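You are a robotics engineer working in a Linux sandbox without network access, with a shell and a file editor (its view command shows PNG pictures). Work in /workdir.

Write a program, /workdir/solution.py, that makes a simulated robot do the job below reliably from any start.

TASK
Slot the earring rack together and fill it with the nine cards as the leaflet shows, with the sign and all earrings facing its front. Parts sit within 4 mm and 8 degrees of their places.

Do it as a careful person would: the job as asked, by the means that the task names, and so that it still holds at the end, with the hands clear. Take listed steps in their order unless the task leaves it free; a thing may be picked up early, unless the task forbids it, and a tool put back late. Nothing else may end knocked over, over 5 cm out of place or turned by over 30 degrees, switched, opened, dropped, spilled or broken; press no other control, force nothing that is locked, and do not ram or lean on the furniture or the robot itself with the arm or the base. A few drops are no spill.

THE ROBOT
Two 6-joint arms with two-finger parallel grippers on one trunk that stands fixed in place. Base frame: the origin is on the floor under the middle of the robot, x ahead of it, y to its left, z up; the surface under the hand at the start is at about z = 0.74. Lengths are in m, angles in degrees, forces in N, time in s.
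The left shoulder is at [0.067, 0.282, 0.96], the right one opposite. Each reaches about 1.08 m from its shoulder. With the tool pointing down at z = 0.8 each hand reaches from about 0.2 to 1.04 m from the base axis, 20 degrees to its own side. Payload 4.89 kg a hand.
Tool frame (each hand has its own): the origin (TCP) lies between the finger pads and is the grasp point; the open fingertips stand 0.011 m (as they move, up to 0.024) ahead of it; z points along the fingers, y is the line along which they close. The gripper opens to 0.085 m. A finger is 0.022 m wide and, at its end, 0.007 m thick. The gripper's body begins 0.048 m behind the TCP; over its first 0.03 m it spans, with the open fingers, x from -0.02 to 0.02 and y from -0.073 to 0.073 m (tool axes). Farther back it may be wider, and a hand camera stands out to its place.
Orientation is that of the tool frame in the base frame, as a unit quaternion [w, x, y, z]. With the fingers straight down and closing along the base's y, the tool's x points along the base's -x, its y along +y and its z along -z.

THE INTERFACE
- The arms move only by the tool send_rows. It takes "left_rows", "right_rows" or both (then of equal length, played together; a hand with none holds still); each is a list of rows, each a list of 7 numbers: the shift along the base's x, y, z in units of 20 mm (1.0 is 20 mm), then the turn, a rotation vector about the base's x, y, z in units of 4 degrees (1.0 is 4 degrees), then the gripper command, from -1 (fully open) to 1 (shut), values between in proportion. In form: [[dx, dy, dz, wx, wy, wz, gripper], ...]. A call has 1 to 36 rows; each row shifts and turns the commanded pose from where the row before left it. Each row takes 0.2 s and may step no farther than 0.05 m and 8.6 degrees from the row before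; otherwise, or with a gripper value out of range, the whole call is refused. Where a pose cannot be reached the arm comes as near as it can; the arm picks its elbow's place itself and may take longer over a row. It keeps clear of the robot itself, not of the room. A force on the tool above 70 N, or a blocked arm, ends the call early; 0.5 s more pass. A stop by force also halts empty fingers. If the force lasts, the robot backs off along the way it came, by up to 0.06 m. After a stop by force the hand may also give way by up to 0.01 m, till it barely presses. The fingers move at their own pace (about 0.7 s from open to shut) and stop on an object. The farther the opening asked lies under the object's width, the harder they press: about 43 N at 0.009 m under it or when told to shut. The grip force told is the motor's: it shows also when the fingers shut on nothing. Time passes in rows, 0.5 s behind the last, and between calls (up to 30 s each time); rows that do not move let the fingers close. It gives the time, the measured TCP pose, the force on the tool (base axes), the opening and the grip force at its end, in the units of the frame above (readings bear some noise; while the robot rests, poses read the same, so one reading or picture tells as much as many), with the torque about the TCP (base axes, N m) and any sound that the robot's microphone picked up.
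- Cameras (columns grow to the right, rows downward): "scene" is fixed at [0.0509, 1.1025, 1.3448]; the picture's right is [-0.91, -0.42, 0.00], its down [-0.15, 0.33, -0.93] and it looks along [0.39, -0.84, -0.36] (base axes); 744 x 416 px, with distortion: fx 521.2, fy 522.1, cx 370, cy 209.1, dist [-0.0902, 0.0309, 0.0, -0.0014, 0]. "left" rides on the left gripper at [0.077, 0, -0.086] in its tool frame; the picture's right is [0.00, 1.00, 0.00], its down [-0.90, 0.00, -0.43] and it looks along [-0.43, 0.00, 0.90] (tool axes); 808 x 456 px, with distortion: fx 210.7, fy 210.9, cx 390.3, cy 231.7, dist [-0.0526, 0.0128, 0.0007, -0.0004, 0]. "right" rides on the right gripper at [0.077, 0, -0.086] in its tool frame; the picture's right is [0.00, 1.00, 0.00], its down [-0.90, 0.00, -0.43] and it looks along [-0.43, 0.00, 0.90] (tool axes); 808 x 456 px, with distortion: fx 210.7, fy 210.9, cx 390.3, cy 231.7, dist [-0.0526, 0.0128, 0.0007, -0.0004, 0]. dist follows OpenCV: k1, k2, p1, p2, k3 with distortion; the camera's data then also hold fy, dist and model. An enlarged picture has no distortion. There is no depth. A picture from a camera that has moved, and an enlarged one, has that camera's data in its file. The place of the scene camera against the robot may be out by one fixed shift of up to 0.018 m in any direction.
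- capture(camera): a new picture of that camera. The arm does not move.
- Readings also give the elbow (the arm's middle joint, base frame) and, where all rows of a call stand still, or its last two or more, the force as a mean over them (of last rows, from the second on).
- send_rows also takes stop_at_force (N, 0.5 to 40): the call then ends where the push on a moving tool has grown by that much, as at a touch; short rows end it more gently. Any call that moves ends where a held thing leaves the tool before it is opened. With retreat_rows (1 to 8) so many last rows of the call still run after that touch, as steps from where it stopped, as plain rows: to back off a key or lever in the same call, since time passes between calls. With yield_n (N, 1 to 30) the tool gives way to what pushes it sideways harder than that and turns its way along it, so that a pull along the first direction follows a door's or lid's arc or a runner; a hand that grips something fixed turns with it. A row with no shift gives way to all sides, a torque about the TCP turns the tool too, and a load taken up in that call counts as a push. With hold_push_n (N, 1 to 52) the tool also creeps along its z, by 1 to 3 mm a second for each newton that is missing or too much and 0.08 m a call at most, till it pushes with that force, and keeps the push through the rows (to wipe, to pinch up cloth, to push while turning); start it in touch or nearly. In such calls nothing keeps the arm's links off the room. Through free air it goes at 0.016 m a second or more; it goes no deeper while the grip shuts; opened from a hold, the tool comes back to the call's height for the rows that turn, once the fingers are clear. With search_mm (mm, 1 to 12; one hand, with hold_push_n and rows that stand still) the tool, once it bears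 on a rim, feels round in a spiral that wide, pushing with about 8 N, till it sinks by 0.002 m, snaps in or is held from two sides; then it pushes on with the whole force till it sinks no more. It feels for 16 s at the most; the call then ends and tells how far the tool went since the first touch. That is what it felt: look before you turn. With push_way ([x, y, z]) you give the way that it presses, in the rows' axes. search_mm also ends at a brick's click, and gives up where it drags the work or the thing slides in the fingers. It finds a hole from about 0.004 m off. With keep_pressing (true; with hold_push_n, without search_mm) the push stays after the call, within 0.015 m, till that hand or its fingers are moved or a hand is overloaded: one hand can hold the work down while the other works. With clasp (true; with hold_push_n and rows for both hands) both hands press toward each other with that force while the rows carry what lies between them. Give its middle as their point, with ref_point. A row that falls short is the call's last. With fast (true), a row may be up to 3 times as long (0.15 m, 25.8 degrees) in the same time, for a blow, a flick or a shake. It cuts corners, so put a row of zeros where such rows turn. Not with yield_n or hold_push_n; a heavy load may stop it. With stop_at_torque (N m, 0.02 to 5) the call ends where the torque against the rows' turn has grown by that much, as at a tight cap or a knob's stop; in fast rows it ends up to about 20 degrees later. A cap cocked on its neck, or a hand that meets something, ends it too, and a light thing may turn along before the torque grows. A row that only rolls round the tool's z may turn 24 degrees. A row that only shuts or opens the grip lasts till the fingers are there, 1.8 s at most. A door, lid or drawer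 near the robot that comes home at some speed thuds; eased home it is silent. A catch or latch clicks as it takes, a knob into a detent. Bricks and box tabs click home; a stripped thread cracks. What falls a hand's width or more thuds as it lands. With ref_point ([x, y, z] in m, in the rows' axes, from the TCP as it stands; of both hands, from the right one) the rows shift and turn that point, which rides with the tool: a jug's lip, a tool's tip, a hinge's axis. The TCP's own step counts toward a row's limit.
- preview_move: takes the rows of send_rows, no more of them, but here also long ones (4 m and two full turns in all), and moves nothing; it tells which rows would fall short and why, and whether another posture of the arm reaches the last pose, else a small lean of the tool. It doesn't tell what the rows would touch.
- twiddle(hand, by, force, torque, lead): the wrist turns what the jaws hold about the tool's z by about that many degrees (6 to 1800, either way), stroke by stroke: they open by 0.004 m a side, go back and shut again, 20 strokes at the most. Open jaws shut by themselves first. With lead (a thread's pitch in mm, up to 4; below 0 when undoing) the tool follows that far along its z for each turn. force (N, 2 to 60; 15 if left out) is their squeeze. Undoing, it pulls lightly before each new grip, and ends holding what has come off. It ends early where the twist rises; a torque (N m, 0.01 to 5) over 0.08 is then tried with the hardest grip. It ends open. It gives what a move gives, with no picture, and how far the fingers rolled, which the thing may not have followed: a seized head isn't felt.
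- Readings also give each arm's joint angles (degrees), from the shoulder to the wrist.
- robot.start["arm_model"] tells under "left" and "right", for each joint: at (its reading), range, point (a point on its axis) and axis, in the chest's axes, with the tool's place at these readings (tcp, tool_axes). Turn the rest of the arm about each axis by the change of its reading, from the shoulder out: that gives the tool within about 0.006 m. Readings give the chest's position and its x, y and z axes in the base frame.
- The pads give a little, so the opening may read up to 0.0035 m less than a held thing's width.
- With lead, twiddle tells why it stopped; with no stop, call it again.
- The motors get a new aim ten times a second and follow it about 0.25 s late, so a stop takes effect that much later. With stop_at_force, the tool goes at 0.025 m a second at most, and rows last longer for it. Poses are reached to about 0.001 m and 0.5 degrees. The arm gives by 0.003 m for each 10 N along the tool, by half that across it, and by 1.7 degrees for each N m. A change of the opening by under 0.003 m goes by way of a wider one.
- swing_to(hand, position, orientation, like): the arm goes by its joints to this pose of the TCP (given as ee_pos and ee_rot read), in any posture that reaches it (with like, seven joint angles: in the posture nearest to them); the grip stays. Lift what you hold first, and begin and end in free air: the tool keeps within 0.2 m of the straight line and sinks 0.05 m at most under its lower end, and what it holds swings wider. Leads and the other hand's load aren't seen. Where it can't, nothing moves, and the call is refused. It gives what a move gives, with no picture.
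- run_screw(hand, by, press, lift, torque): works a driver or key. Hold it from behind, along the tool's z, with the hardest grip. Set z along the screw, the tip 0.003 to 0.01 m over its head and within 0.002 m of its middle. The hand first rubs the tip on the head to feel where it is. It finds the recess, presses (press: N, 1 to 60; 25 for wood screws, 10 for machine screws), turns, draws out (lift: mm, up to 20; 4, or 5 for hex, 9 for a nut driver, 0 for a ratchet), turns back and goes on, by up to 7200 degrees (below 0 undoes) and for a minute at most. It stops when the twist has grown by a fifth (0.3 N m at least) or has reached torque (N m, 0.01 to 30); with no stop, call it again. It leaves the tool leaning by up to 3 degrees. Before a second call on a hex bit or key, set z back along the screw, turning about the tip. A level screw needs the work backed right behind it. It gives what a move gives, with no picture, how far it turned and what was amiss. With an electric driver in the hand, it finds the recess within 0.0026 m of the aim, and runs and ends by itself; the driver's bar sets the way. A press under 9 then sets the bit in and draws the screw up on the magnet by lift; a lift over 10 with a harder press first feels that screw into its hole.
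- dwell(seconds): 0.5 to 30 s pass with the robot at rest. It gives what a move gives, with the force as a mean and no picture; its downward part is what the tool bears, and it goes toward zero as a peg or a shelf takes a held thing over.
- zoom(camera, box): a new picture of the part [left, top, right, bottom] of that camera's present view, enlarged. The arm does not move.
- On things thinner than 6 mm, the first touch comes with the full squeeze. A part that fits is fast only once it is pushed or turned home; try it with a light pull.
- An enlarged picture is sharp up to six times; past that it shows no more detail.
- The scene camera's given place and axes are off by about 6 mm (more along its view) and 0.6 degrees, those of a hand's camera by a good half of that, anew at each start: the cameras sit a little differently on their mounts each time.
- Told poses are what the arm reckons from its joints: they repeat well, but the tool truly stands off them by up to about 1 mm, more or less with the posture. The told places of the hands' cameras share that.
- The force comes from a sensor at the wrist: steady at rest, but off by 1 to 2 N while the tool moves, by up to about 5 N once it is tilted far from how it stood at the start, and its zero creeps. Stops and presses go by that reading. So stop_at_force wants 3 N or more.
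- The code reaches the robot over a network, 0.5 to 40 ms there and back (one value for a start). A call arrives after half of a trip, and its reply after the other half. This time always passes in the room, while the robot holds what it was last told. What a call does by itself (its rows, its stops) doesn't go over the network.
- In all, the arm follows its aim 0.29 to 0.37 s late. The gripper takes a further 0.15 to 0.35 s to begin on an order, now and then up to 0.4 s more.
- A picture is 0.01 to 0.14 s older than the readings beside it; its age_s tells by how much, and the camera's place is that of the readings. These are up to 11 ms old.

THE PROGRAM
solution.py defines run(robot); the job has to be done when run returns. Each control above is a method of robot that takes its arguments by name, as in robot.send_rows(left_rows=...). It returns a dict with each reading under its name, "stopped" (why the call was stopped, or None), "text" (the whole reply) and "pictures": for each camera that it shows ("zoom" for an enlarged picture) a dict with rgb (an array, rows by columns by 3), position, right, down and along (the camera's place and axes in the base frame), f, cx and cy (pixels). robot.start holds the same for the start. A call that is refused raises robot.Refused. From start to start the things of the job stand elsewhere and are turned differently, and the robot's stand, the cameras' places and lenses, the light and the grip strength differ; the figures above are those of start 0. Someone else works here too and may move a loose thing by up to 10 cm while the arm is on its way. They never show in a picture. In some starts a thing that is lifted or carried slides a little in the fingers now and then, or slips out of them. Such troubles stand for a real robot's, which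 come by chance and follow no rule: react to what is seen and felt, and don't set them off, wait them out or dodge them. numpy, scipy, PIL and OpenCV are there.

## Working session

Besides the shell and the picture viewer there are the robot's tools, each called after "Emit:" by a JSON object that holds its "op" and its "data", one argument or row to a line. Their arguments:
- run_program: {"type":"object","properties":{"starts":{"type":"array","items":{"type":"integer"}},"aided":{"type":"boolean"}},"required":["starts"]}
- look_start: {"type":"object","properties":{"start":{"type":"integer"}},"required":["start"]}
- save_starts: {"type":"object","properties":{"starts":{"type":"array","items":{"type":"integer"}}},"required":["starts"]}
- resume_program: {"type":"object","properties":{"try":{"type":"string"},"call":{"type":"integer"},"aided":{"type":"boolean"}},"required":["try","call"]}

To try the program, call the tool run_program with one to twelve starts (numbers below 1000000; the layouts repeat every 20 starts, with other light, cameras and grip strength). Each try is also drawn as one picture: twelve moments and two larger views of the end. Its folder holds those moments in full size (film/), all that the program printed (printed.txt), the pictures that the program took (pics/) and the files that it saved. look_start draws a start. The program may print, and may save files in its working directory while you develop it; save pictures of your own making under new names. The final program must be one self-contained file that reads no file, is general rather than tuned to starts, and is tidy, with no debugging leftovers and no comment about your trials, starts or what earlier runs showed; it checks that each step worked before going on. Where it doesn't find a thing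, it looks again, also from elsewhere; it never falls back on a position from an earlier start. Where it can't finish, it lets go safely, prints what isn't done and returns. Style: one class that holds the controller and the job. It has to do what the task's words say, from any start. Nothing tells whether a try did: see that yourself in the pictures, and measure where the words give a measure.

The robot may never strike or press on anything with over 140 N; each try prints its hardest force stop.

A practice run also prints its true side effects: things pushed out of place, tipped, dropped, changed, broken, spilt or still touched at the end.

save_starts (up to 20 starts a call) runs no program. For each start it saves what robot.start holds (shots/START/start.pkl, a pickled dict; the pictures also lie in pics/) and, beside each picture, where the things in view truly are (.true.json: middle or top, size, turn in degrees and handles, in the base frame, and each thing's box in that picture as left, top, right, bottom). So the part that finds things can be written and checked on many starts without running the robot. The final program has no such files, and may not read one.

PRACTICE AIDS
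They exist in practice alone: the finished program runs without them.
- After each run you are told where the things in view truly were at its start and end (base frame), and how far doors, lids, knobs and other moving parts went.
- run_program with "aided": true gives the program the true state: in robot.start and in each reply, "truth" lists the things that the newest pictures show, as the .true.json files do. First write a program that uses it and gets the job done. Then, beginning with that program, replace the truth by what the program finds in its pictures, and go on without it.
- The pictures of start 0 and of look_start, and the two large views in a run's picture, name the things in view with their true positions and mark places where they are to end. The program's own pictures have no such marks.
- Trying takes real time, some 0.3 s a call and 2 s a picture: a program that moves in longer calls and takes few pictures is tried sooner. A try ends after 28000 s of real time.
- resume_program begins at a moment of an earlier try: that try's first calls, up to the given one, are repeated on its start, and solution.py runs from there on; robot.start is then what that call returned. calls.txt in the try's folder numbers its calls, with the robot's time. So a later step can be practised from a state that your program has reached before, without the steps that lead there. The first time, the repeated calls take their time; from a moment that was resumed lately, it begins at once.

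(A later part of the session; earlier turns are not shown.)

```bash
cd /workdir && ls && wc -l src/*.py && cat src/p0_head.py
```

```text
__pycache__
build.sh
exp
pics
runs
shots
solution.py
src
src_bak_010
start0
tools
view
   103 src/dbg.py
   345 src/p0_head.py
   399 src/p1_motion.py
   166 src/p2_find.py
   234 src/p3_stock.py
   477 src/p4_job.py
  1724 total
"""Slots the earring rack together and fills it with the nine cards, as its leaflet shows.

Lengths are in millimetres and angles in degrees; a pose is a 4 x 4 matrix in the robot's base frame.
Every part has its own frame: x along the rack's width, y towards its back, z up.
"""
import itertools
from types import SimpleNamespace

import cv2
import numpy as np
from scipy.optimize import least_squares
from scipy.spatial.transform import Rotation


def shift(x=0.0, y=0.0, z=0.0):
    pose = np.eye(4)
    pose[:3, 3] = x, y, z
    return pose


def turn(x=0.0, y=0.0, z=0.0):
    """The pose that turns by this rotation vector."""
    pose = np.eye(4)
    pose[:3, :3] = Rotation.from_rotvec([x, y, z], degrees=True).as_matrix()
    return pose


def to_pose(six):
    return shift(*six[:3]) @ turn(*six[3:])


def to_six(pose):
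    return np.r_[pose[:3, 3], Rotation.from_matrix(pose[:3, :3]).as_rotvec(degrees=True)]


def inv(pose):
    return np.linalg.inv(pose)


def carry(pose, points):
    return np.asarray(points, float) @ pose[:3, :3].T + pose[:3, 3]


def unit(vector):
    return vector / np.maximum(np.linalg.norm(vector, axis=-1, keepdims=True), 1e-9)


def heading(pose):
    return np.degrees(np.arctan2(pose[1, 0], pose[0, 0]))


def upright(pose):
    return shift(*pose[:3, 3]) @ turn(z=heading(pose))


def stance(pose):
    """A pose without the slight lean that a part has in its slot."""
    return upright(pose) if pose[2, 2] > np.cos(np.radians(3.5)) else pose


def grid(xs, ys, zs):
    return np.array(list(itertools.product(xs, ys, zs)), float).reshape(-1, 3)


def rectangle(half_x, half_y, z, x=0.0, y=0.0):
    return np.array([[x + i * half_x, y + j * half_y, z] for i, j in ((-1, -1), (1, -1), (1, 1), (-1, 1))])


def rim(half_x, half_y, z):
    """Points some 20 mm apart round a rectangle."""
    xs, ys = (np.linspace(-half, half, int(half / 10) + 2) for half in (half_x, half_y))
    return np.r_[grid(xs, (-half_y, half_y), [z]), grid((-half_x, half_x), ys[1:-1], [z])]


def loft(first, second, first_cap, second_cap):
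    """Edges (both ends and the normals of both faces) of the walls between two polygons."""
    ahead = np.roll(first, -1, axis=0)
    walls = unit(np.cross(ahead - first, second - first))
    edges = []
    for k, wall in enumerate(walls):
        edges.append([first[k], ahead[k], wall, first_cap])
        edges.append([second[k], second[(k + 1) % len(walls)], wall, second_cap])
        edges.append([first[k], second[k], wall, walls[k - 1]])
    return np.array(edges, float)


def block(half_x, half_y, low, high):
    return loft(rectangle(half_x, half_y, low), rectangle(half_x, half_y, high), (0, 0, -1), (0, 0, 1))


def flat(half_x, half_y, z, x, y):
    """Edges of a rectangle on a face that looks up."""
    ends = rectangle(half_x, half_y, z, x, y)
    return np.array([[a, b, (0, 0, 1), (0, 0, 1)] for a, b in zip(ends, np.roll(ends, -1, axis=0))], float)


def slot(half_x, half_y, top, chamfer, x=0.0, y=0.0):
    """Edges of the chamfered mouth of a slot."""
    mouth = rectangle(half_x + chamfer, half_y + chamfer, top, x, y)
    throat = rectangle(half_x, half_y, top - chamfer, x, y)
    edges = loft(mouth, throat, (0, 0, 1), (0, 0, 0))
    return edges[np.arange(len(edges)) % 3 != 2]


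def shape(edges, boxes):
    """A model: the edges that a picture may show, and boxes (low and high corner) that fill it."""
    low, high = np.array(boxes, float).reshape(-1, 2, 3).transpose(1, 0, 2)
    return SimpleNamespace(edges=np.concatenate([np.zeros((0, 4, 3)), *edges]), centres=(low + high) / 2,
                           halves=np.abs(high - low) / 2, axes=np.tile(np.eye(3), (len(low), 1, 1)))


def solid(half_x, half_y, low, high):
    return shape([block(half_x, half_y, low, high)], [(-half_x, -half_y, low, half_x, half_y, high)])


def joined(members):
    """One model from pairs of a model and its pose."""
    columns = [(np.concatenate([carry(pose, model.edges[:, :2]), model.edges[:, 2:] @ pose[:3, :3].T], axis=1),
                carry(pose, model.centres), model.halves, model.axes @ pose[:3, :3].T)
               for model, pose in [(shape([], []), shift()), *members]]
    edges, centres, halves, axes = (np.concatenate(column) for column in zip(*columns))
    return SimpleNamespace(edges=edges, centres=centres, halves=halves, axes=axes)


def gap(first, second):
    """A lower bound, up to 30 mm, of the distance between two models."""
    offsets = first.centres[:, None] - second.centres
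    outside = np.abs(np.einsum("jkl,ijl->ijk", second.axes, offsets)) - second.halves
    i, j = np.nonzero(outside.max(axis=2) - np.linalg.norm(first.halves, axis=1)[:, None] < 30)
    a, b = first.axes[i], second.axes[j]
    ways = unit(np.concatenate([a, b, np.cross(a[:, :, None], b[:, None]).reshape(-1, 9, 3)], axis=1))
    extents = sum(np.einsum("pwk,pk->pw", np.abs(ways @ axes.transpose(0, 2, 1)), halves)
                  for axes, halves in ((a, first.halves[i]), (b, second.halves[j])))
    return (np.abs(np.einsum("pwk,pk->pw", ways, offsets[i, j])) - extents).max(axis=1).min(initial=30)


def corners(model):
    signs = grid((-1, 1), (-1, 1), (-1, 1))
    return (model.centres[:, None] + (signs * model.halves[:, None]) @ model.axes).reshape(-1, 3)


def middle(model):
    ends = model.edges[:, :2].reshape(-1, 3)
    return (ends.min(axis=0) + ends.max(axis=0)) / 2


def extent(model):
    return model.edges[:, :2].reshape(-1, 3).max(axis=0) - middle(model)


def along_edges(model, count):
    """Points spread evenly over a model's edges, and the edges' directions there."""
    ways = model.edges[:, 1] - model.edges[:, 0]
    lengths = np.r_[0, np.cumsum(np.linalg.norm(ways, axis=1))]
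    edge, shares = np.divmod(np.interp((np.arange(count) + 0.3) * lengths[-1] / count, lengths, np.arange(len(lengths))), 1)
    return model.edges[edge.astype(int), 0] + shares[:, None] * ways[edge.astype(int)], unit(ways[edge.astype(int)])


def within_boxes(model, count):
    """Points spread over a model's inside."""
    points = (corners(model).reshape(-1, 8, 3) + model.centres[:, None]).reshape(-1, 3) / 2
    areas = np.cumsum(np.repeat(model.halves.prod(axis=1) / model.halves.min(axis=1), 8))
    return points[np.searchsorted(areas, (np.arange(count) + 0.5) * areas[-1] / count)]


def fingertip(opening):
    """How far the fingertips stand ahead of the tool's origin."""
    return 11 + 13 * np.sqrt(max(1 - (opening / OPEN) ** 2, 0))


def hand_shape(opening, with_camera=True):
    half, tip = opening / 2, fingertip(opening)
    boxes = [(-39, -50, -190, 39, 50, -95), (-21, -45, -95, 21, 45, -46), (-58, -58, -300, 58, 58, -190)]
    boxes += [(30, -16, -135, 100, 16, -84)] * with_camera
    for side in (-1, 1):
        for x, inner, outer, back, front in (
                (11.5, -0.3, half + 9, tip - 15, tip), (12, -0.3, half + 13, tip - 42, tip - 15),
                (20, -3, half + 33, -48, tip - 37), (20, -12, 0.7 * half + 48, -95, tip - 57), (20, -12, 0.3 * half + 64, -95, tip - 70)):
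            boxes.append((-x, side * max(half + inner, min(half - 0.3, 6)), back, x, side * outer, front))
    return shape([], boxes)


def corner_shape(ahead, right):
    """The table and the two walls behind it."""
    return shape([], [(200, -900, TABLE - 40, 1400, 900, TABLE), (ahead, -900, 0, 1400, 900, 2000),
                      (-900, -1400, 0, 1400, right, 2000)])


def pointing(x, y, z, yaw=0.0, tilt=0.0):
    """A tool that points down, its camera on the side of -x; tilted away from that side, then turned about z."""
    return shift(x, y, z) @ turn(z=yaw) @ turn(y=180 - tilt)


def grasps(width, opening, spots, yaws, tilts):
    """Ways to hold an upright part from above: at spots (cost, and where the fingertips go), with tilts (cost, angle)."""
    return [SimpleNamespace(cost=cost + more, pose=pointing(*spot, yaw, tilt) @ shift(z=-24), width=width, opening=opening, shut=0)
            for cost, *spot in spots for yaw in yaws for more, tilt in tilts]


def pinches(model, axis, width, opening, spots, depth, cost=0, shut=0):
    """Ways to hold a part from any side: the fingers close along one of its axes, their tips this deep past a spot."""
    frame = {"x": turn(z=90), "y": shift(), "z": turn(x=90)}[axis]
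    poses = [shift(*spot) @ frame @ turn(y=angle) @ turn(z=flip) @ shift(z=depth - fingertip(width))
             for spot in spots for angle in range(0, 360, 15) for flip in (0, 180)]
    return [SimpleNamespace(cost=cost, pose=pose, width=width, opening=opening, shut=shut)
            for pose in poses if gap(joined([(hand_shape(width + 1), pose)]), model) > 0]


def panel_shape():
    outline, boxes, front = [(-70, 0)], [], -70
    for y, floor in STEPS:
        back = min(y + 20, 50)
        outline += [(front, floor + 6), (y - 12.5, floor + 6), (y - 11.3, floor + 4.8), (y - 11.3, floor),
                    (y + 11.3, floor), (y + 11.3, floor + 4.8), (y + 12.5, floor + 6), (back, floor + 6)]
        boxes += [(front, 0, 70, floor), (front, 0, y - 11.6, floor + 5.6), (y + 11.6, 0, 70, floor + 5.6)]
        front = back
    outline += [(50, 200), (56.5, 200), (57.7, 198.8), (57.7, 178), (62.3, 178), (62.3, 198.8), (63.5, 200),
                (70, 200), (70, 0)]
    boxes += [(50, 0, 70, 178), (50, 0, 57.4, 199.6), (62.6, 0, 70, 199.6)]
    right, left = (np.array([(x, y, z) for y, z in outline]) for x in (4.5, -4.5))
    return shape([loft(right, left, (1, 0, 0), (-1, 0, 0))], [(-4.5, a, b, 4.5, c, d) for a, b, c, d in boxes])


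def notched(half_y, height, depth, slots=()):
    """A bar as wide as the rack, with a notch in its underside for each panel."""
    outline = [(-112, 0)]
    for x in PANEL_XS:
        outline += [(x - 4.8, 0), (x - 4.8, depth), (x + 4.8, depth), (x + 4.8, 0)]
    outline += [(112, 0), (112, height), (-112, height)]
    front, back = (np.array([(x, y, z) for x, z in outline], float) for y in (-half_y, half_y))
    spans = ((-112, -89.8), (-80.2, 80.2), (89.8, 112))
    boxes = [(-112, -half_y, depth, 112, half_y, height - 1.7 * bool(slots))]
    return shape([loft(front, back, (0, -1, 0), (0, 1, 0)), *slots],
                 boxes + [(a, -half_y, 0, b, half_y, depth) for a, b in spans])


TABLE = 740.0
OPEN = 85.3
PANEL_XS = (-85.0, 85.0)
STEPS = ((-48.0, 30.0), (-8.0, 60.0), (32.0, 90.0))    # middle and floor of a panel's notches
SLOT_XS = (-64.0, 0.0, 64.0)
TRAY_SLOTS = grid((-72, 0, 72), (-40, 0, 40), [0])

# The origin is the middle of the underside; the base's lies on the level of its slots' floors.
BASE = shape([block(115, 80, -6, 12), flat(30, 4, 12.3, 0, -72)] + [slot(4.8, 70.3, 12, 1.2, x) for x in PANEL_XS],
             [(-115, -80, -6, 115, 80, 10.6)])
PANEL = panel_shape()
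RAIL = notched(11, 23, 5, [slot(23.05, 0.9, 23, 1.5, x) for x in SLOT_XS])
CARD = shape([block(22.5, 0.7, 0, 64)], [(-22.5, -0.7, 0, 22.5, 0.7, 64)]
             + [(x - 5, -5.1, 16, x + 5, -0.7, 38) for x in (-11, 11)])
SIGN = notched(2, 46, 6)
TRAY = shape([block(105, 58.5, -6, 10)] + [flat(23.1, 1.1, 10, x, y) for x, y, _ in TRAY_SLOTS], [(-105, -58.5, -6, 105, 58.5, 10)])
MODELS = {"base": BASE, "panel": PANEL, "rail": RAIL, "card": CARD, "sign": SIGN, "card holder": TRAY,
          "panel holder": solid(52, 80, -6, 10), "sign holder": solid(125, 25, -6, 10),
          "leaflet": joined([(solid(215, 1, 0, 308), turn(x=-30))])}
SAG = turn(x=2)    # a card leans forward in its slot under its earrings' weight
CARD_DEPTH = 11.0
HOVER = 32.0    # height over its seat's mouth to which a part is carried

RELEASE = 10.0    # by how much the fingers open to let a part go
STAND_OFF = 120.0    # how far a hand stays back while the other one travels
SEESAW = 34.0    # the angle at which a face-down card rests on one earring and one edge
RAISED = 40.0    # the angle to which it is then lifted by its other edge
TOLERANCE = (3, 3, 3, 5, 4, 4)    # how far a part may be seen to stand off its seat

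# For each kind of part: how far it is lifted out, how deep it goes in, where its front is vividly coloured, the
# ways to hold it for putting it in, and further ways to take it up when it has fallen.
SLIGHT_TILTS = [(abs(tilt) / 5, tilt) for tilt in (0, 10, -10, 20, -20)]
KINDS = {
    "panel": SimpleNamespace(
        lift=45, depth=12, marks=grid([], [], []),
        grasps=grasps(9, 30, [(0, 0, -6, 33), (3, 0, 34, 63), (4, 0, -46, 18)], [90],
                      [(abs(tilt - 15) / 8, tilt) for tilt in range(5, 60, 10)])
        + grasps(9, 30, [(8, 0, 60, 166)], (90, -90), [(abs(tilt) / 8, tilt) for tilt in range(-30, 31, 15)]),
        pinches=pinches(PANEL, "x", 9, 26, [(0, -52, 16), (0, 0, 16), (0, 52, 16), (0, 55, 75), (0, 60, 120), (0, 60, 170)], 5)
        + pinches(PANEL, "y", 20, 36, [(0, 60, 116), (0, 60, 150)], 3.3)),
    "rail": SimpleNamespace(
        lift=45, depth=6, marks=grid([], [], []),
        grasps=grasps(22, 42, [(0, 0, 0, 7), (3, 25, 0, 7), (3, -25, 0, 7)], (0, 180), SLIGHT_TILTS),
        pinches=pinches(RAIL, "y", 22, 38, grid((-50, 50), [0], [11.5]), 3) + pinches(RAIL, "z", 23, 38, grid((-50, 50), [0], [11.5]), 3)
        + pinches(RAIL, "y", 22, 38, grid((-95, 0, 95), [0], [11.5]), 3, 4) + pinches(RAIL, "z", 23, 38, grid((-95, 0, 95), [0], [11.5]), 3, 4)),
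    "card": SimpleNamespace(
        lift=38, depth=CARD_DEPTH, marks=grid((-12, -10, 10, 12), [-5.3], (22, 25, 28)),
        grasps=grasps(1.4, 17, [(0, 0, 0, 50), (1, 8, 0, 50), (1, -8, 0, 50)], (0, 180), SLIGHT_TILTS),
        pinches=pinches(CARD, "y", 1.4, 13, grid((-14, 0, 14), [0], (7, 57)), 3)
        + pinches(CARD, "x", 32, 39, [(0, -3, 26)], 2.1, 4, 26),
        edge_pinches=[grasp for grasp in pinches(CARD, "y", 1.4, 20, grid((-13, 13), [0], (4, 60)), 3)
                      if grasp.pose[0, 2] * grasp.pose[0, 3] < -33.5]),
    "sign": SimpleNamespace(
        lift=48, depth=22, marks=grid(range(-88, 89, 16), [-2.2], (14, 32)),
        grasps=grasps(4, 24, [(0, -10, 0, 23)], [0], SLIGHT_TILTS) + grasps(4, 24, [(0, 10, 0, 23)], [180], SLIGHT_TILTS),
        pinches=pinches(SIGN, "y", 4, 20, grid((-95, -50, 50, 95), [0], [23]), -5)
        + pinches(SIGN, "z", 46, 58, grid((-45, 45), [0], [23]), 1.7, 2)),
}

# The leaflet's steps: the parts and their places in the base's frame.
LEAFLET_STEPS = [
    ("panel", [shift(x) for x in PANEL_XS]),
    *(("rail", [shift(0, y, floor - 5), shift(0, y, floor - 5) @ turn(z=180)]) for y, floor in STEPS),
    *((colour + " card", [shift(x, y, floor + 18 - CARD_DEPTH) for x in SLOT_XS])
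      for colour, (y, floor) in zip(("black", "white", "brown"), STEPS)),
    ("sign", [shift(0, 60, 172)]),
]

# Colours as ranges of warmth, greenness and brightness (logarithms, against the table's).
TINTS = {"table": ((-0.3, 0.08), (-0.06, 0.06), (-9, 9)), "bare": ((-0.3, 0.08), (-0.06, 0.06), (-0.7, 0.7)),
         "grey": ((0.08, 0.33), (-0.08, 0.05), (-0.9, 9)),
         "paper": ((0.15, 0.6), (-0.04, 0.15), (-0.6, 9)), "wood": ((0.38, 0.82), (0.03, 0.2), (-1.2, 9)),
         "brown": ((0.82, 1.4), (-0.1, 0.1), (-9, 9)), "green": ((-0.3, 0.5), (0.1, 0.6), (-9, -0.4))}

# Points of each kind of thing that show a colour (weight above 0), or do not.
PROBES = {
    "base": [("brown", 1, rim(106, 71, 12)), ("brown", -1, rim(124, 89, 12))],
    "rail": [("wood", 1, rim(106, 6, 23)), ("wood", -1, rim(122, 22, 23))],
    "panel": [("wood", 0.6, grid([0], range(-60, 61, 20), [25])), ("wood", 0.6, grid([0], [60], (90, 140, 185)))],
    "panel holder": [("wood", -1, rim(55, 88, 25)), ("grey", 0.4, rim(45, 76, 10))],
    "sign": [("green", 0.7, grid(range(-90, 91, 15), [0], [28])), ("wood", 0.5, grid(range(-105, 106, 15), [0], [46]))],
    "sign holder": [("grey", 0.5, rim(119, 19, 10)), ("table", -0.3, rim(119, 19, 10)),
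                    ("table", 0.3, rim(134, 34, 10)), ("grey", -0.5, rim(134, 34, 10))],
    "card": [],
    "card holder": [("grey", 0.7, np.r_[rim(100, 52, 10), grid((-36, 36), range(-40, 41, 20), [10])]),
                    ("table", -0.5, rim(100, 52, 10)), ("table", 0.5, rim(115, 67, 10)), ("grey", -0.5, rim(115, 67, 10))],
    "leaflet": [(tint, weight, carry(turn(x=-30), points)) for tint, weight, points in (
        ("paper", 1, grid(range(-208, 209, 26), [0], (6, 100))), ("paper", 0.3, grid((-208, 208), [0], (200, 300))),
        ("paper", -1, np.r_[grid(range(-200, 201, 40), [0], [-10]), grid((-225, 225), [0], (6, 100, 200))]))],
}

# What there is to find: how many, the height of its origin over the table, and what stands in it.
STOCK = {"base": (1, 6, None, ()), "rail": (3, 0, None, ()), "leaflet": (1, 1, None, ()),
         "panel holder": (1, 6, "panel", ((-27, 0, 0), (27, 0, 0))), "sign holder": (1, 6, "sign", ((0, 0, 0),)),
         "card holder": (1, 6, "card", TRAY_SLOTS)}

CUBE_TURNS = np.array([turn(*vector) for vector in Rotation.create_group("O").as_rotvec(degrees=True)])
DIRECTIONS = 12    # into how many classes the directions of edges are sorted
CAMERA = shift(77, 0, -86.2) @ turn(y=-25.5) @ turn(z=90)    # a hand's camera in its tool frame
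SIDE = {"left": 1, "right": -1}
OTHER = {"left": "right", "right": "left"}
SHOULDER = {hand: np.array([60, 420 * side, 960]) for hand, side in SIDE.items()}
UPPER_ARM, FOREARM = 425.0, 392.0


class Setback(Exception):
    """A step did not work out."""
```

```bash
cd /workdir && cat src/p1_motion.py
```

```text
class RackBuilder:
    """Drives both arms: finds the parts, carries each to its place and checks that it sits there."""

    def __init__(self, robot):
        self.robot = robot
        self.now = robot.start
        self.lens = {hand: robot.start["pictures"][hand] for hand in SIDE}
        self.bias = {hand: np.zeros(3) for hand in SIDE}
        self.mount = {hand: np.eye(4) for hand in SIDE}
        self.lag = {hand: np.zeros(6) for hand in SIDE}
        self.jaws = {hand: OPEN for hand in SIDE}
        self.load = {hand: None for hand in SIDE}
        self.table_colour = {}
        self.corner = corner_shape(930, -560)
        self.lot = np.random.default_rng(0)
        self.things = []
        self.failed = []
        self.base = None
        for hand in SIDE:
            self.note_camera(hand, self.lens[hand])
        self.aim = {hand: self.tool(hand) for hand in SIDE}

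    # ------------------------------------------------------------------ arms

    def tool(self, hand):
        """The measured pose of a hand, on the same footing as the told poses of its camera."""
        w, x, y, z = self.now[hand + "_ee_rot"]
        pose = shift(*(1000 * np.array(self.now[hand + "_ee_pos"]) + self.bias[hand]))
        pose[:3, :3] = Rotation.from_quat([x, y, z, w]).as_matrix()
        return pose

    def opening(self, hand):
        return 1000 * self.now[hand + "_gripper_width"]

    @staticmethod
    def posture(hand, position, direction):
        """How the arm stands for a tool that points along direction: its wrist's joints, from the shoulder."""
        centre = position - 242 * direction - SHOULDER[hand]
        azimuth = np.arctan2(centre[1], centre[0]) + SIDE[hand] * np.arcsin(134 / max(np.hypot(*centre[:2]), 135))
        outward = np.array([np.cos(azimuth), np.sin(azimuth), 0])
        inward = SIDE[hand] * np.array([outward[1], -outward[0], 0])
        axis = SIDE[hand] * np.cross(inward, direction)
        centre = centre - 134 * inward
        joint = centre - 100 * unit(axis)
        return SimpleNamespace(centre=centre, joint=joint, axis=axis, inward=inward, span=np.linalg.norm(joint))

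    def arm_shape(self, hand, pose):
        """Boxes round the links of the arm whose hand is at this pose."""
        arm = self.posture(hand, pose[:3, 3], pose[:3, 2])
        along = (UPPER_ARM ** 2 - FOREARM ** 2 + arm.span ** 2) / (2 * arm.span)
        aside = SIDE[hand] * np.cross(arm.inward, unit(arm.joint)) * np.sqrt(max(UPPER_ARM ** 2 - along ** 2, 0))
        elbow = along * unit(arm.joint) + aside
        starts = np.array([np.zeros(3), elbow, elbow, arm.joint, arm.joint])
        ends = np.array([elbow, elbow + unit(arm.joint - elbow), arm.joint, arm.joint + [0, 0, 1], arm.centre])
        offsets, widths, radii = np.array([(138, 62, 62), (38, 100, 62), (7, 50, 50), (38, 96, 48), (134, 48, 50)]).T
        ways, across = unit(ends - starts), np.tile(arm.inward, (5, 1))
        return SimpleNamespace(edges=np.zeros((0, 4, 3)), axes=np.stack([ways, across, np.cross(ways, across)], axis=1),
                               centres=SHOULDER[hand] + (starts + ends) / 2 + offsets[:, None] * across,
                               halves=np.c_[np.linalg.norm(ends - starts, axis=1) / 2 + radii, widths, radii])

    def roll(self, hand, pose):
        """The angle of the last joint at this pose."""
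        axis = self.posture(hand, pose[:3, 3], pose[:3, 2]).axis
        return np.degrees(np.arctan2(axis @ pose[:3, 1], -axis @ pose[:3, 0]))

    def reaches(self, hand, pose, stretch=803):
        arm = self.posture(hand, pose[:3, 3], pose[:3, 2])
        return 190 < arm.span < stretch and np.linalg.norm(arm.axis) > 0.4 and abs(self.roll(hand, pose)) < 168

    def between(self, hand, start, end, speed):
        """Poses a row apart on a straight way that starts and ends gently and keeps the last joint in range."""
        rolls = self.roll(hand, start), self.roll(hand, end)

        def at(share):
            position = start[:3, 3] + share * (end[:3, 3] - start[:3, 3])
            z = unit(start[:3, 2] + share * (end[:3, 2] - start[:3, 2]))
            x = -unit(self.posture(hand, position, z).axis)
            pose = shift(*position)
            pose[:3, :3] = np.c_[x, np.cross(z, x), z]
            return pose @ turn(z=rolls[0] + share * (rolls[1] - rolls[0]))

        coarse = [at(share) for share in np.linspace(0, 1, 13)]
        angle = 12 * max(np.linalg.norm(to_six(inv(a) @ b)[3:]) for a, b in zip(coarse, coarse[1:]))
        count = int(np.ceil(1.5 * max(np.linalg.norm(end[:3, 3] - start[:3, 3]) / speed, angle / 8, 0.1)))
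        return [at(share * share * (3 - 2 * share)) for share in np.arange(1, count + 1) / count]

    def play(self, hand, poses, **options):
        """Sends the hand through these poses; tells whether it went all the way."""
        grip = float(np.clip(1 - 2 * self.jaws[hand] / OPEN, -1, 1))
        for first in range(0, len(poses), 36):
            rows = []
            for pose in poses[first:first + 36]:
                last, self.aim[hand] = self.aim[hand], pose
                rows.append([*((pose - last)[:3, 3] / 20).tolist(), *(to_six(pose @ inv(last))[3:] / 4).tolist(), grip])
            self.now = self.robot.send_rows(**{hand + "_rows": rows}, **options)
            if self.now["stopped"]:
                self.aim[hand], self.lag[hand] = self.tool(hand), np.zeros(6)
            self.check_loads()
            if self.now["stopped"]:
                return False
        miss = to_six(inv(self.aim[hand]) @ self.tool(hand))
        if np.abs(miss).max() > 7:
            return False
        self.lag[hand] += (1.0 if len(poses) > 12 else 0.5) * (miss - self.lag[hand])
        return True

    def holds(self, hand, grasp):
        return self.opening(hand) > grasp.shut + 0.35 * (grasp.width - grasp.shut)

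    def check_loads(self):
        """Notices a part that has left the fingers."""
        for hand, part in self.load.items():
            if part is not None and not self.holds(hand, part.grasp):
                part.pose, part.astray, self.load[hand] = self.tool(hand) @ part.held, True, None
                self.set_jaws(hand, part.grasp.opening)
                raise Setback("the %s slipped out of the fingers" % part.name)

    def move(self, hand, *stations, speed=45.0, rest=2, **options):
        poses = []
        for station in stations:
            poses += self.between(hand, poses[-1] if poses else self.aim[hand], station, speed)
        return self.play(hand, poses + poses[-1:] * rest, **options)

    def follow(self, hand, poses):
        if not self.play(hand, poses):
            raise Setback("the %s hand was held up: %s" % (hand, self.now["stopped"] or "it fell short"))

    def go(self, hand, goal, speed=45.0):
        self.follow(hand, self.between(hand, self.aim[hand], goal, speed))

    def set_jaws(self, hand, opening):
        self.jaws[hand] = opening
        self.play(hand, [self.aim[hand]])

    def corrected(self, hand, goal):
        """The aim that brings the measured pose to goal, as far as their difference has lasted over the last moves."""
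        return goal @ to_pose(-self.lag[hand])

    # ------------------------------------------------------------------ free ways

    def obstacles(self, *ignored):
        """All that stands on the table, as pairs of a model and its pose."""
        return [(thing.model, thing.pose) for thing in self.things
                if all(thing is not other for other in (*ignored, *self.load.values()))]

    def scenery(self, *ignored):
        return joined([(self.corner, shift()), *self.obstacles(*ignored)])

    def outline(self, hand):
        """The hand with what it holds."""
        part = self.load[hand]
        if part is None:
            return hand_shape(self.jaws[hand])
        return joined([(hand_shape(part.grasp.width), shift()), (part.model, part.held)])

    def swept(self, hand, poses, outline):
        """An arm and its hand's outline at all these poses."""
        return joined([(outline, pose) for pose in poses] + [(self.arm_shape(hand, pose), shift()) for pose in poses])

    def room(self, hand, poses, outline, scenery):
        """The least clearance of an arm over these poses; none at all where it cannot follow them."""
        if not all(self.reaches(hand, pose, 816) for pose in poses):
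            return -np.inf
        return gap(self.swept(hand, poses, outline), scenery)

    def keep_out(self, hand):
        """The space round an arm that the other one leaves free."""
        space = self.swept(hand, [self.aim[hand], shift(z=-45) @ self.aim[hand]], self.outline(hand))
        space.halves += 12
        return space

    def climb(self, hand, pose, outline, scenery):
        """Poses a row apart that lead up from pose, drawing in where the arm gets short or the room tight."""
        margin = min(self.room(hand, [pose], outline, scenery) - 0.3, 6)
        inward = np.degrees(np.arctan2(*(SHOULDER[hand] - pose[:3, 3])[1::-1]))
        steps = [np.array([0, 0, 15])] + [carry(turn(z=inward + swing), step) for step in ([6, 0, 15], [13, 0, 12], [18, 0, 4])
                                          for swing in (0, 35, -35, 70, -70)]
        poses = [pose]
        while poses[-1][2, 3] < 1190:
            stretch = max(self.posture(hand, poses[-1][:3, 3], pose[:3, 2]).span, 803)
            trials = ([shift(*(share * step)) @ poses[-1] for share in (0.5, 1)] for step in steps)
            way = next((way for way in trials if self.reaches(hand, way[1], stretch)
                        and self.room(hand, way, outline, scenery) > margin), None)
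            if way is None:
                break
            poses.append(way[1])
        return poses

    def route(self, hand, start, goal, outline, scenery):
        """Poses a row apart along the lowest free way up, across and down again; None if there is none."""
        ascents = [self.climb(hand, pose, outline, scenery) for pose in (start, goal)]
        for margin, height in itertools.product((18, 7), np.arange(min(start[2, 3], goal[2, 3]), 1220, 30)):
            up, down = (poses[:1 + sum(pose[2, 3] < height for pose in poses)] for poses in ascents)
            if self.room(hand, [up[-1], *self.between(hand, up[-1], down[-1], 24)], outline, scenery) > margin:
                return up + self.between(hand, up[-1], down[-1], 2.5 * margin) + down[::-1] + [goal]
        return None

    def pass_by(self, hand, goal):
        """Takes a hand to goal by a free way past the other arm; tells whether there is one."""
        if np.allclose(self.aim[hand], goal):
            return True
        other = self.keep_out(OTHER[hand])
        if self.room(hand, [goal], self.outline(hand), other) < 20:
            return False
        poses = self.route(hand, self.aim[hand], goal, self.outline(hand), joined([(self.scenery(), shift()), (other, shift())]))
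        if poses:
            self.follow(hand, poses)
        return bool(poses)

    def make_way(self, hand, goal):
        """Takes a hand to goal, if need be after the arms have withdrawn; tells whether there is a way."""
        for idle in (OTHER[hand], hand, OTHER[hand]):
            if self.pass_by(hand, goal):
                return True
            self.pass_by(idle, self.parking(idle))
        return self.pass_by(hand, goal)

    def travel(self, hand, goal):
        if not self.make_way(hand, goal):
            raise Setback("the %s hand has no free way" % hand)

    @staticmethod
    def parking(hand):
        return pointing(350, 350 * SIDE[hand], 1100)

    def park(self, hand):
        self.travel(hand, self.parking(hand))

    # ------------------------------------------------------------------ cameras

    @staticmethod
    def camera_pose(picture):
        pose = shift(*(1000 * np.asarray(picture["position"])))
        axes = np.c_[picture["right"], picture["down"], picture["along"]]
        pose[:3, :3] = Rotation.from_matrix(axes).as_matrix()
        return pose

    def note_camera(self, hand, picture):
        self.bias[hand] += (self.camera_pose(picture) @ inv(CAMERA) - self.tool(hand))[:3, 3]

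    def picture(self, hand, points=None, margin=8):
        """An enlarged picture of the hand's camera that takes in these points, or all that the hand leaves free."""
        lens = self.lens[hand]
        height, width = lens["rgb"].shape[:2]
        low, high = np.array([0.11 * width, 0]), np.array([0.86 * width, 0.75 * height])
        if points is not None:
            seen = carry(inv(self.tool(hand) @ CAMERA @ self.mount[hand]), points)
            seen[:, 2] = np.maximum(seen[:, 2], 0.3 * np.linalg.norm(seen[:, :2], axis=1) + 1)
            matrix = np.array([[lens["f"], 0, lens["cx"]], [0, lens["fy"], lens["cy"]], [0, 0, 1]])
            pixels = cv2.projectPoints(seen, np.zeros(3), np.zeros(3), matrix, lens["dist"])[0][:, 0]
            low = np.clip(pixels.min(axis=0) - margin, 0, [width - 20, height - 20])
            high = np.clip(pixels.max(axis=0) + margin, low + 20, [width, height])
        size = np.array([width, height]) * max(*((high - low) / [width, height]), 1 / 6)
        low = np.clip((low + high - size) / 2, 0, [width, height] - size)
        zoomed = self.robot.zoom(camera=hand, box=[int(v) for v in (*low, *(low + size))])["pictures"]["zoom"]
        self.note_camera(hand, zoomed)
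        return self.prepared(hand, zoomed, {side: (self.tool(side), self.opening(side)) for side in SIDE})

    def prepared(self, hand, picture, hands):
        smooth = cv2.GaussianBlur(np.sqrt(picture["rgb"].astype(np.float32) + 8), (0, 0), 0.8)
        slopes = [cv2.Sobel(smooth, cv2.CV_32F, *order, scale=0.125) for order in ((1, 0), (0, 1))]
        red, green, blue = np.log(cv2.GaussianBlur(picture["rgb"].astype(np.float32), (0, 0), 0.7) + 6).transpose(2, 0, 1)
        told = self.camera_pose(picture)
        outlines = joined([(hand_shape(opening, side != hand), tool) for side, (tool, opening) in hands.items()]
                          + [(self.arm_shape(OTHER[hand], hands[OTHER[hand]][0]), shift())])
        outlines.halves += [0.7, 0, 1.5]
        return SimpleNamespace(hand=hand, rgb=picture["rgb"], slopes=slopes, f=picture["f"], told=told, hands=outlines,
                               tools={side: tool for side, (tool, _) in hands.items()},
                               colours=np.dstack([red - blue, green - (red + blue) / 2, green]),
                               centre=np.array([picture["cx"], picture["cy"]]),
                               grain=max(float(np.median(np.linalg.norm(slopes[0], axis=2))), 0.015))

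    def eye(self, view):
        return view.told @ self.mount[view.hand]

    def project(self, view, points):
        """Pixels and depths of points."""
        seen = carry(inv(self.eye(view)), points)
        return view.centre + view.f * seen[..., :2] / np.maximum(seen[..., 2:], 1.0), seen[..., 2]

    def free_run(self, view, points, screens):
        """The share of the way from the camera to each point at which a hand or a screen (model, pose) is met."""
        eye, boxes = self.eye(view)[:3, 3], joined([(view.hands, shift()), *screens])
        eyes = np.einsum("bkl,bl->bk", boxes.axes, eye - boxes.centres)
        rays = ((points - eye) @ boxes.axes.reshape(-1, 3).T).reshape(-1, len(eyes), 3) + 1e-9
        first, second = (0.1 - boxes.halves - eyes) / rays, (boxes.halves - 0.1 - eyes) / rays
        enter, leave = np.minimum(first, second).max(axis=2), np.maximum(first, second).min(axis=2)
        return np.where((enter < leave) & (leave > 0), enter, np.inf).min(axis=1)

    def in_sight(self, view, points, screens=()):
        """Which points lie in the picture with neither a hand nor one of the screens before them."""
        pixels, depths = self.project(view, points)
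        clear = (depths > 20) & np.all((pixels > 4) & (pixels < np.array(view.rgb.shape[1::-1]) - 5), axis=1)
        clear[clear] = self.free_run(view, points[clear], screens) >= 1
        return clear

    def depth_image(self, view, screens):
        """For each pixel, the depth of the nearest hand or screen."""
        height, width = view.rgb.shape[:2]
        pixels = np.dstack(np.meshgrid(np.arange(2, width, 4), np.arange(2, height, 4)))
        rays = np.dstack([(pixels - view.centre) / view.f, np.ones(pixels.shape[:2])])
        depths = np.float32([self.free_run(view, carry(self.eye(view), row), screens) for row in rays])
        return cv2.resize(depths, (width, height), interpolation=cv2.INTER_NEAREST)

    # ------------------------------------------------------------------ fitting models to pictures

    def edge_samples(self, view, model, pose, frame, screens, span):
        """Along the visible edges: the edge strength across each, and how a move of frame shifts it (pixels)."""
        ends = carry(pose, model.edges[:, :2])
        eye = self.eye(view)[:3, 3]
        facing = np.einsum("ikj,ij->ik", model.edges[:, 2:] @ pose[:3, :3].T, unit(eye - ends.mean(axis=1)))
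        ends = ends[facing.max(axis=1) > 0.02]
        ways = ends[:, 1] - ends[:, 0]
        rays = ends.mean(axis=1) - eye
        lengths = view.f * np.linalg.norm(np.cross(ways, unit(rays)), axis=1) / np.linalg.norm(rays, axis=1)
        counts = np.where(lengths < 5, 0, np.clip(np.sqrt(lengths * 0.9), 1, 60)).astype(int)
        edge = np.repeat(np.arange(len(ends)), counts)
        shares = (np.arange(len(edge)) - np.repeat(np.cumsum(counts) - counts, counts) + 1) / (counts[edge] + 1)
        points = ends[edge, 0] + shares[:, None] * ways[edge]
        clear = self.in_sight(view, points, [(model, pose), *screens])
        points, ways = points[clear], unit(ways[edge[clear]])
        if not len(points):
            return np.zeros((0, 2 * span + 1)), np.zeros((0, 6))
        pixels = self.project(view, points)[0]
        along = unit(self.project(view, points + 0.1 * ways)[0] - pixels)
        across = along[:, ::-1] * [-1, 1]
        moves = [*frame[:3, :3].T, *(np.radians(np.cross(axis, points - frame[:3, 3])) for axis in frame[:3, :3].T)]
        rates = np.stack([np.sum((self.project(view, points + 0.01 * move)[0] - pixels) * across, axis=1) / 0.01
                          for move in moves], axis=1)
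        line = pixels[:, None] + np.arange(-span, span + 1)[:, None] * across[:, None]
        slope_u, slope_v = (sum(cv2.remap(slope, (line + k * along[:, None]).astype(np.float32), None, cv2.INTER_LINEAR)
                                for k in (-2, 0, 2)) / 3 for slope in view.slopes)
        normal, tangent = (np.linalg.norm(slope_u * way[:, 0, None, None] + slope_v * way[:, 1, None, None], axis=2)
                           for way in (across, along))
        return np.maximum(normal - 0.7 * tangent, 0) / view.grain, rates

    def sweep(self, views, model, pose, frame, screens, ranges):
        """The move of frame, within these ranges of its six freedoms, that lays the model best on the pictures' edges."""
        free = np.flatnonzero(ranges)
        ranges = np.asarray(ranges, float)[free]
        trials = np.array(list(itertools.product(np.linspace(-1, 1, {1: 61, 2: 41}.get(len(free), 25)), repeat=len(free))))
        scores = np.zeros(len(trials))
        for view in views:
            rates = self.edge_samples(view, model, pose, frame, screens, 1)[1][:, free] * ranges
            if not len(rates):
                continue
            widest = np.abs(rates).sum(axis=1)
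            span = int(min(widest.max(), 250)) + 2
            strength = self.edge_samples(view, model, pose, frame, screens, span)[0]
            blur = max(float(np.median(widest)) / 30, 0.7)
            peak = cv2.dilate(strength, np.ones((1, 2 * int(blur) + 1))) >= cv2.dilate(strength, np.ones((1, 2 * int(blur) + 3)))
            evidence = cv2.dilate(strength / (strength + 5), np.ones((1, 2 * int(blur) + 1))) * peak
            evidence = cv2.GaussianBlur(evidence, (2 * int(3 * blur) + 1, 1), blur).astype(np.float32)
            for chunk in range(0, len(rates), 200):
                places = np.clip(np.rint(rates[chunk:chunk + 200] @ trials.T).astype(int) + span, 0, 2 * span)
                scores += np.take_along_axis(evidence[chunk:chunk + 200], places, axis=1).sum(axis=0)
        best = np.zeros(6)
        best[free] = trials[np.argmax(scores * (1 - 0.01 * np.sum(trials ** 2, axis=1)))] * ranges
        return best

    def fit(self, views, model, pose, spread, search=None, screens=(), frame=None):
        """Fits a model to pictures. Spread and search are in the six freedoms of frame (by default the model's)."""
        frame = pose if frame is None else frame
        local, moved = inv(frame) @ pose, np.zeros(6)
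        if search is not None:
            for share in (1.0, 0.2):
                moved += self.sweep(views, model, frame @ to_pose(moved) @ local, frame @ to_pose(moved), screens,
                                    share * np.array(search))
        prior = 1 / np.square(spread)
        for window in (2.5, 2.0, 1.5, 1.2, 1.0, 1.0):
            now = frame @ to_pose(moved)
            samples = [self.edge_samples(view, model, now @ local, now, screens, 7) for view in views]
            strength, rates = (np.concatenate(column) for column in zip(*samples))
            middle, offsets = strength[:, 1:-1], np.arange(-6, 7)
            peaks = (middle > strength[:, :-2]) & (middle >= strength[:, 2:]) & (middle > 2)
            merit = peaks * middle / (middle + 5) * np.exp(-0.5 * (offsets / (1.5 * window)) ** 2)
            rows, best = np.arange(len(merit)), merit.argmax(axis=1)
            before, top, after = (strength[rows, best + k] for k in range(3))
            gaps = offsets[best] + 0.5 * (after - before) / np.maximum(2 * top - before - after, 1e-6)
            trust = peaks[rows, best] * top / (top + 5)
            step = np.zeros(6)
            for _ in range(4):
                weights = trust / (1 + ((gaps - rates @ step) / (0.6 * window)) ** 2) ** 2 / 0.7 ** 2
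                information = rates.T @ (weights[:, None] * rates)
                step = np.linalg.solve(information + np.diag(prior), rates.T @ (weights * gaps) - prior * moved)
            moved = to_six(to_pose(moved) @ to_pose(step))
        matched = (trust > 0.35) & (np.abs(gaps - rates @ step) < 1.3)
        return SimpleNamespace(pose=frame @ to_pose(moved) @ local, moved=moved, information=information,
                               match=matched.sum() / max(len(matched), 12), samples=len(matched),
                               doubt=np.sqrt(np.diag(np.linalg.inv(information + np.diag(prior)))))

    def fit_warily(self, views, model, pose, spread, searches, screens, frame=None):
        """Like fit, but it takes a pose that a wider search finds only if that is clearly better."""
        best = self.fit(views, model, pose, spread, None, screens, frame)
        for search in searches:
            if best.match < 0.88:
                wider = self.fit(views, model, pose, spread, search, screens, frame)
                best = wider if wider.match > best.match + 0.07 else best
        return best
```

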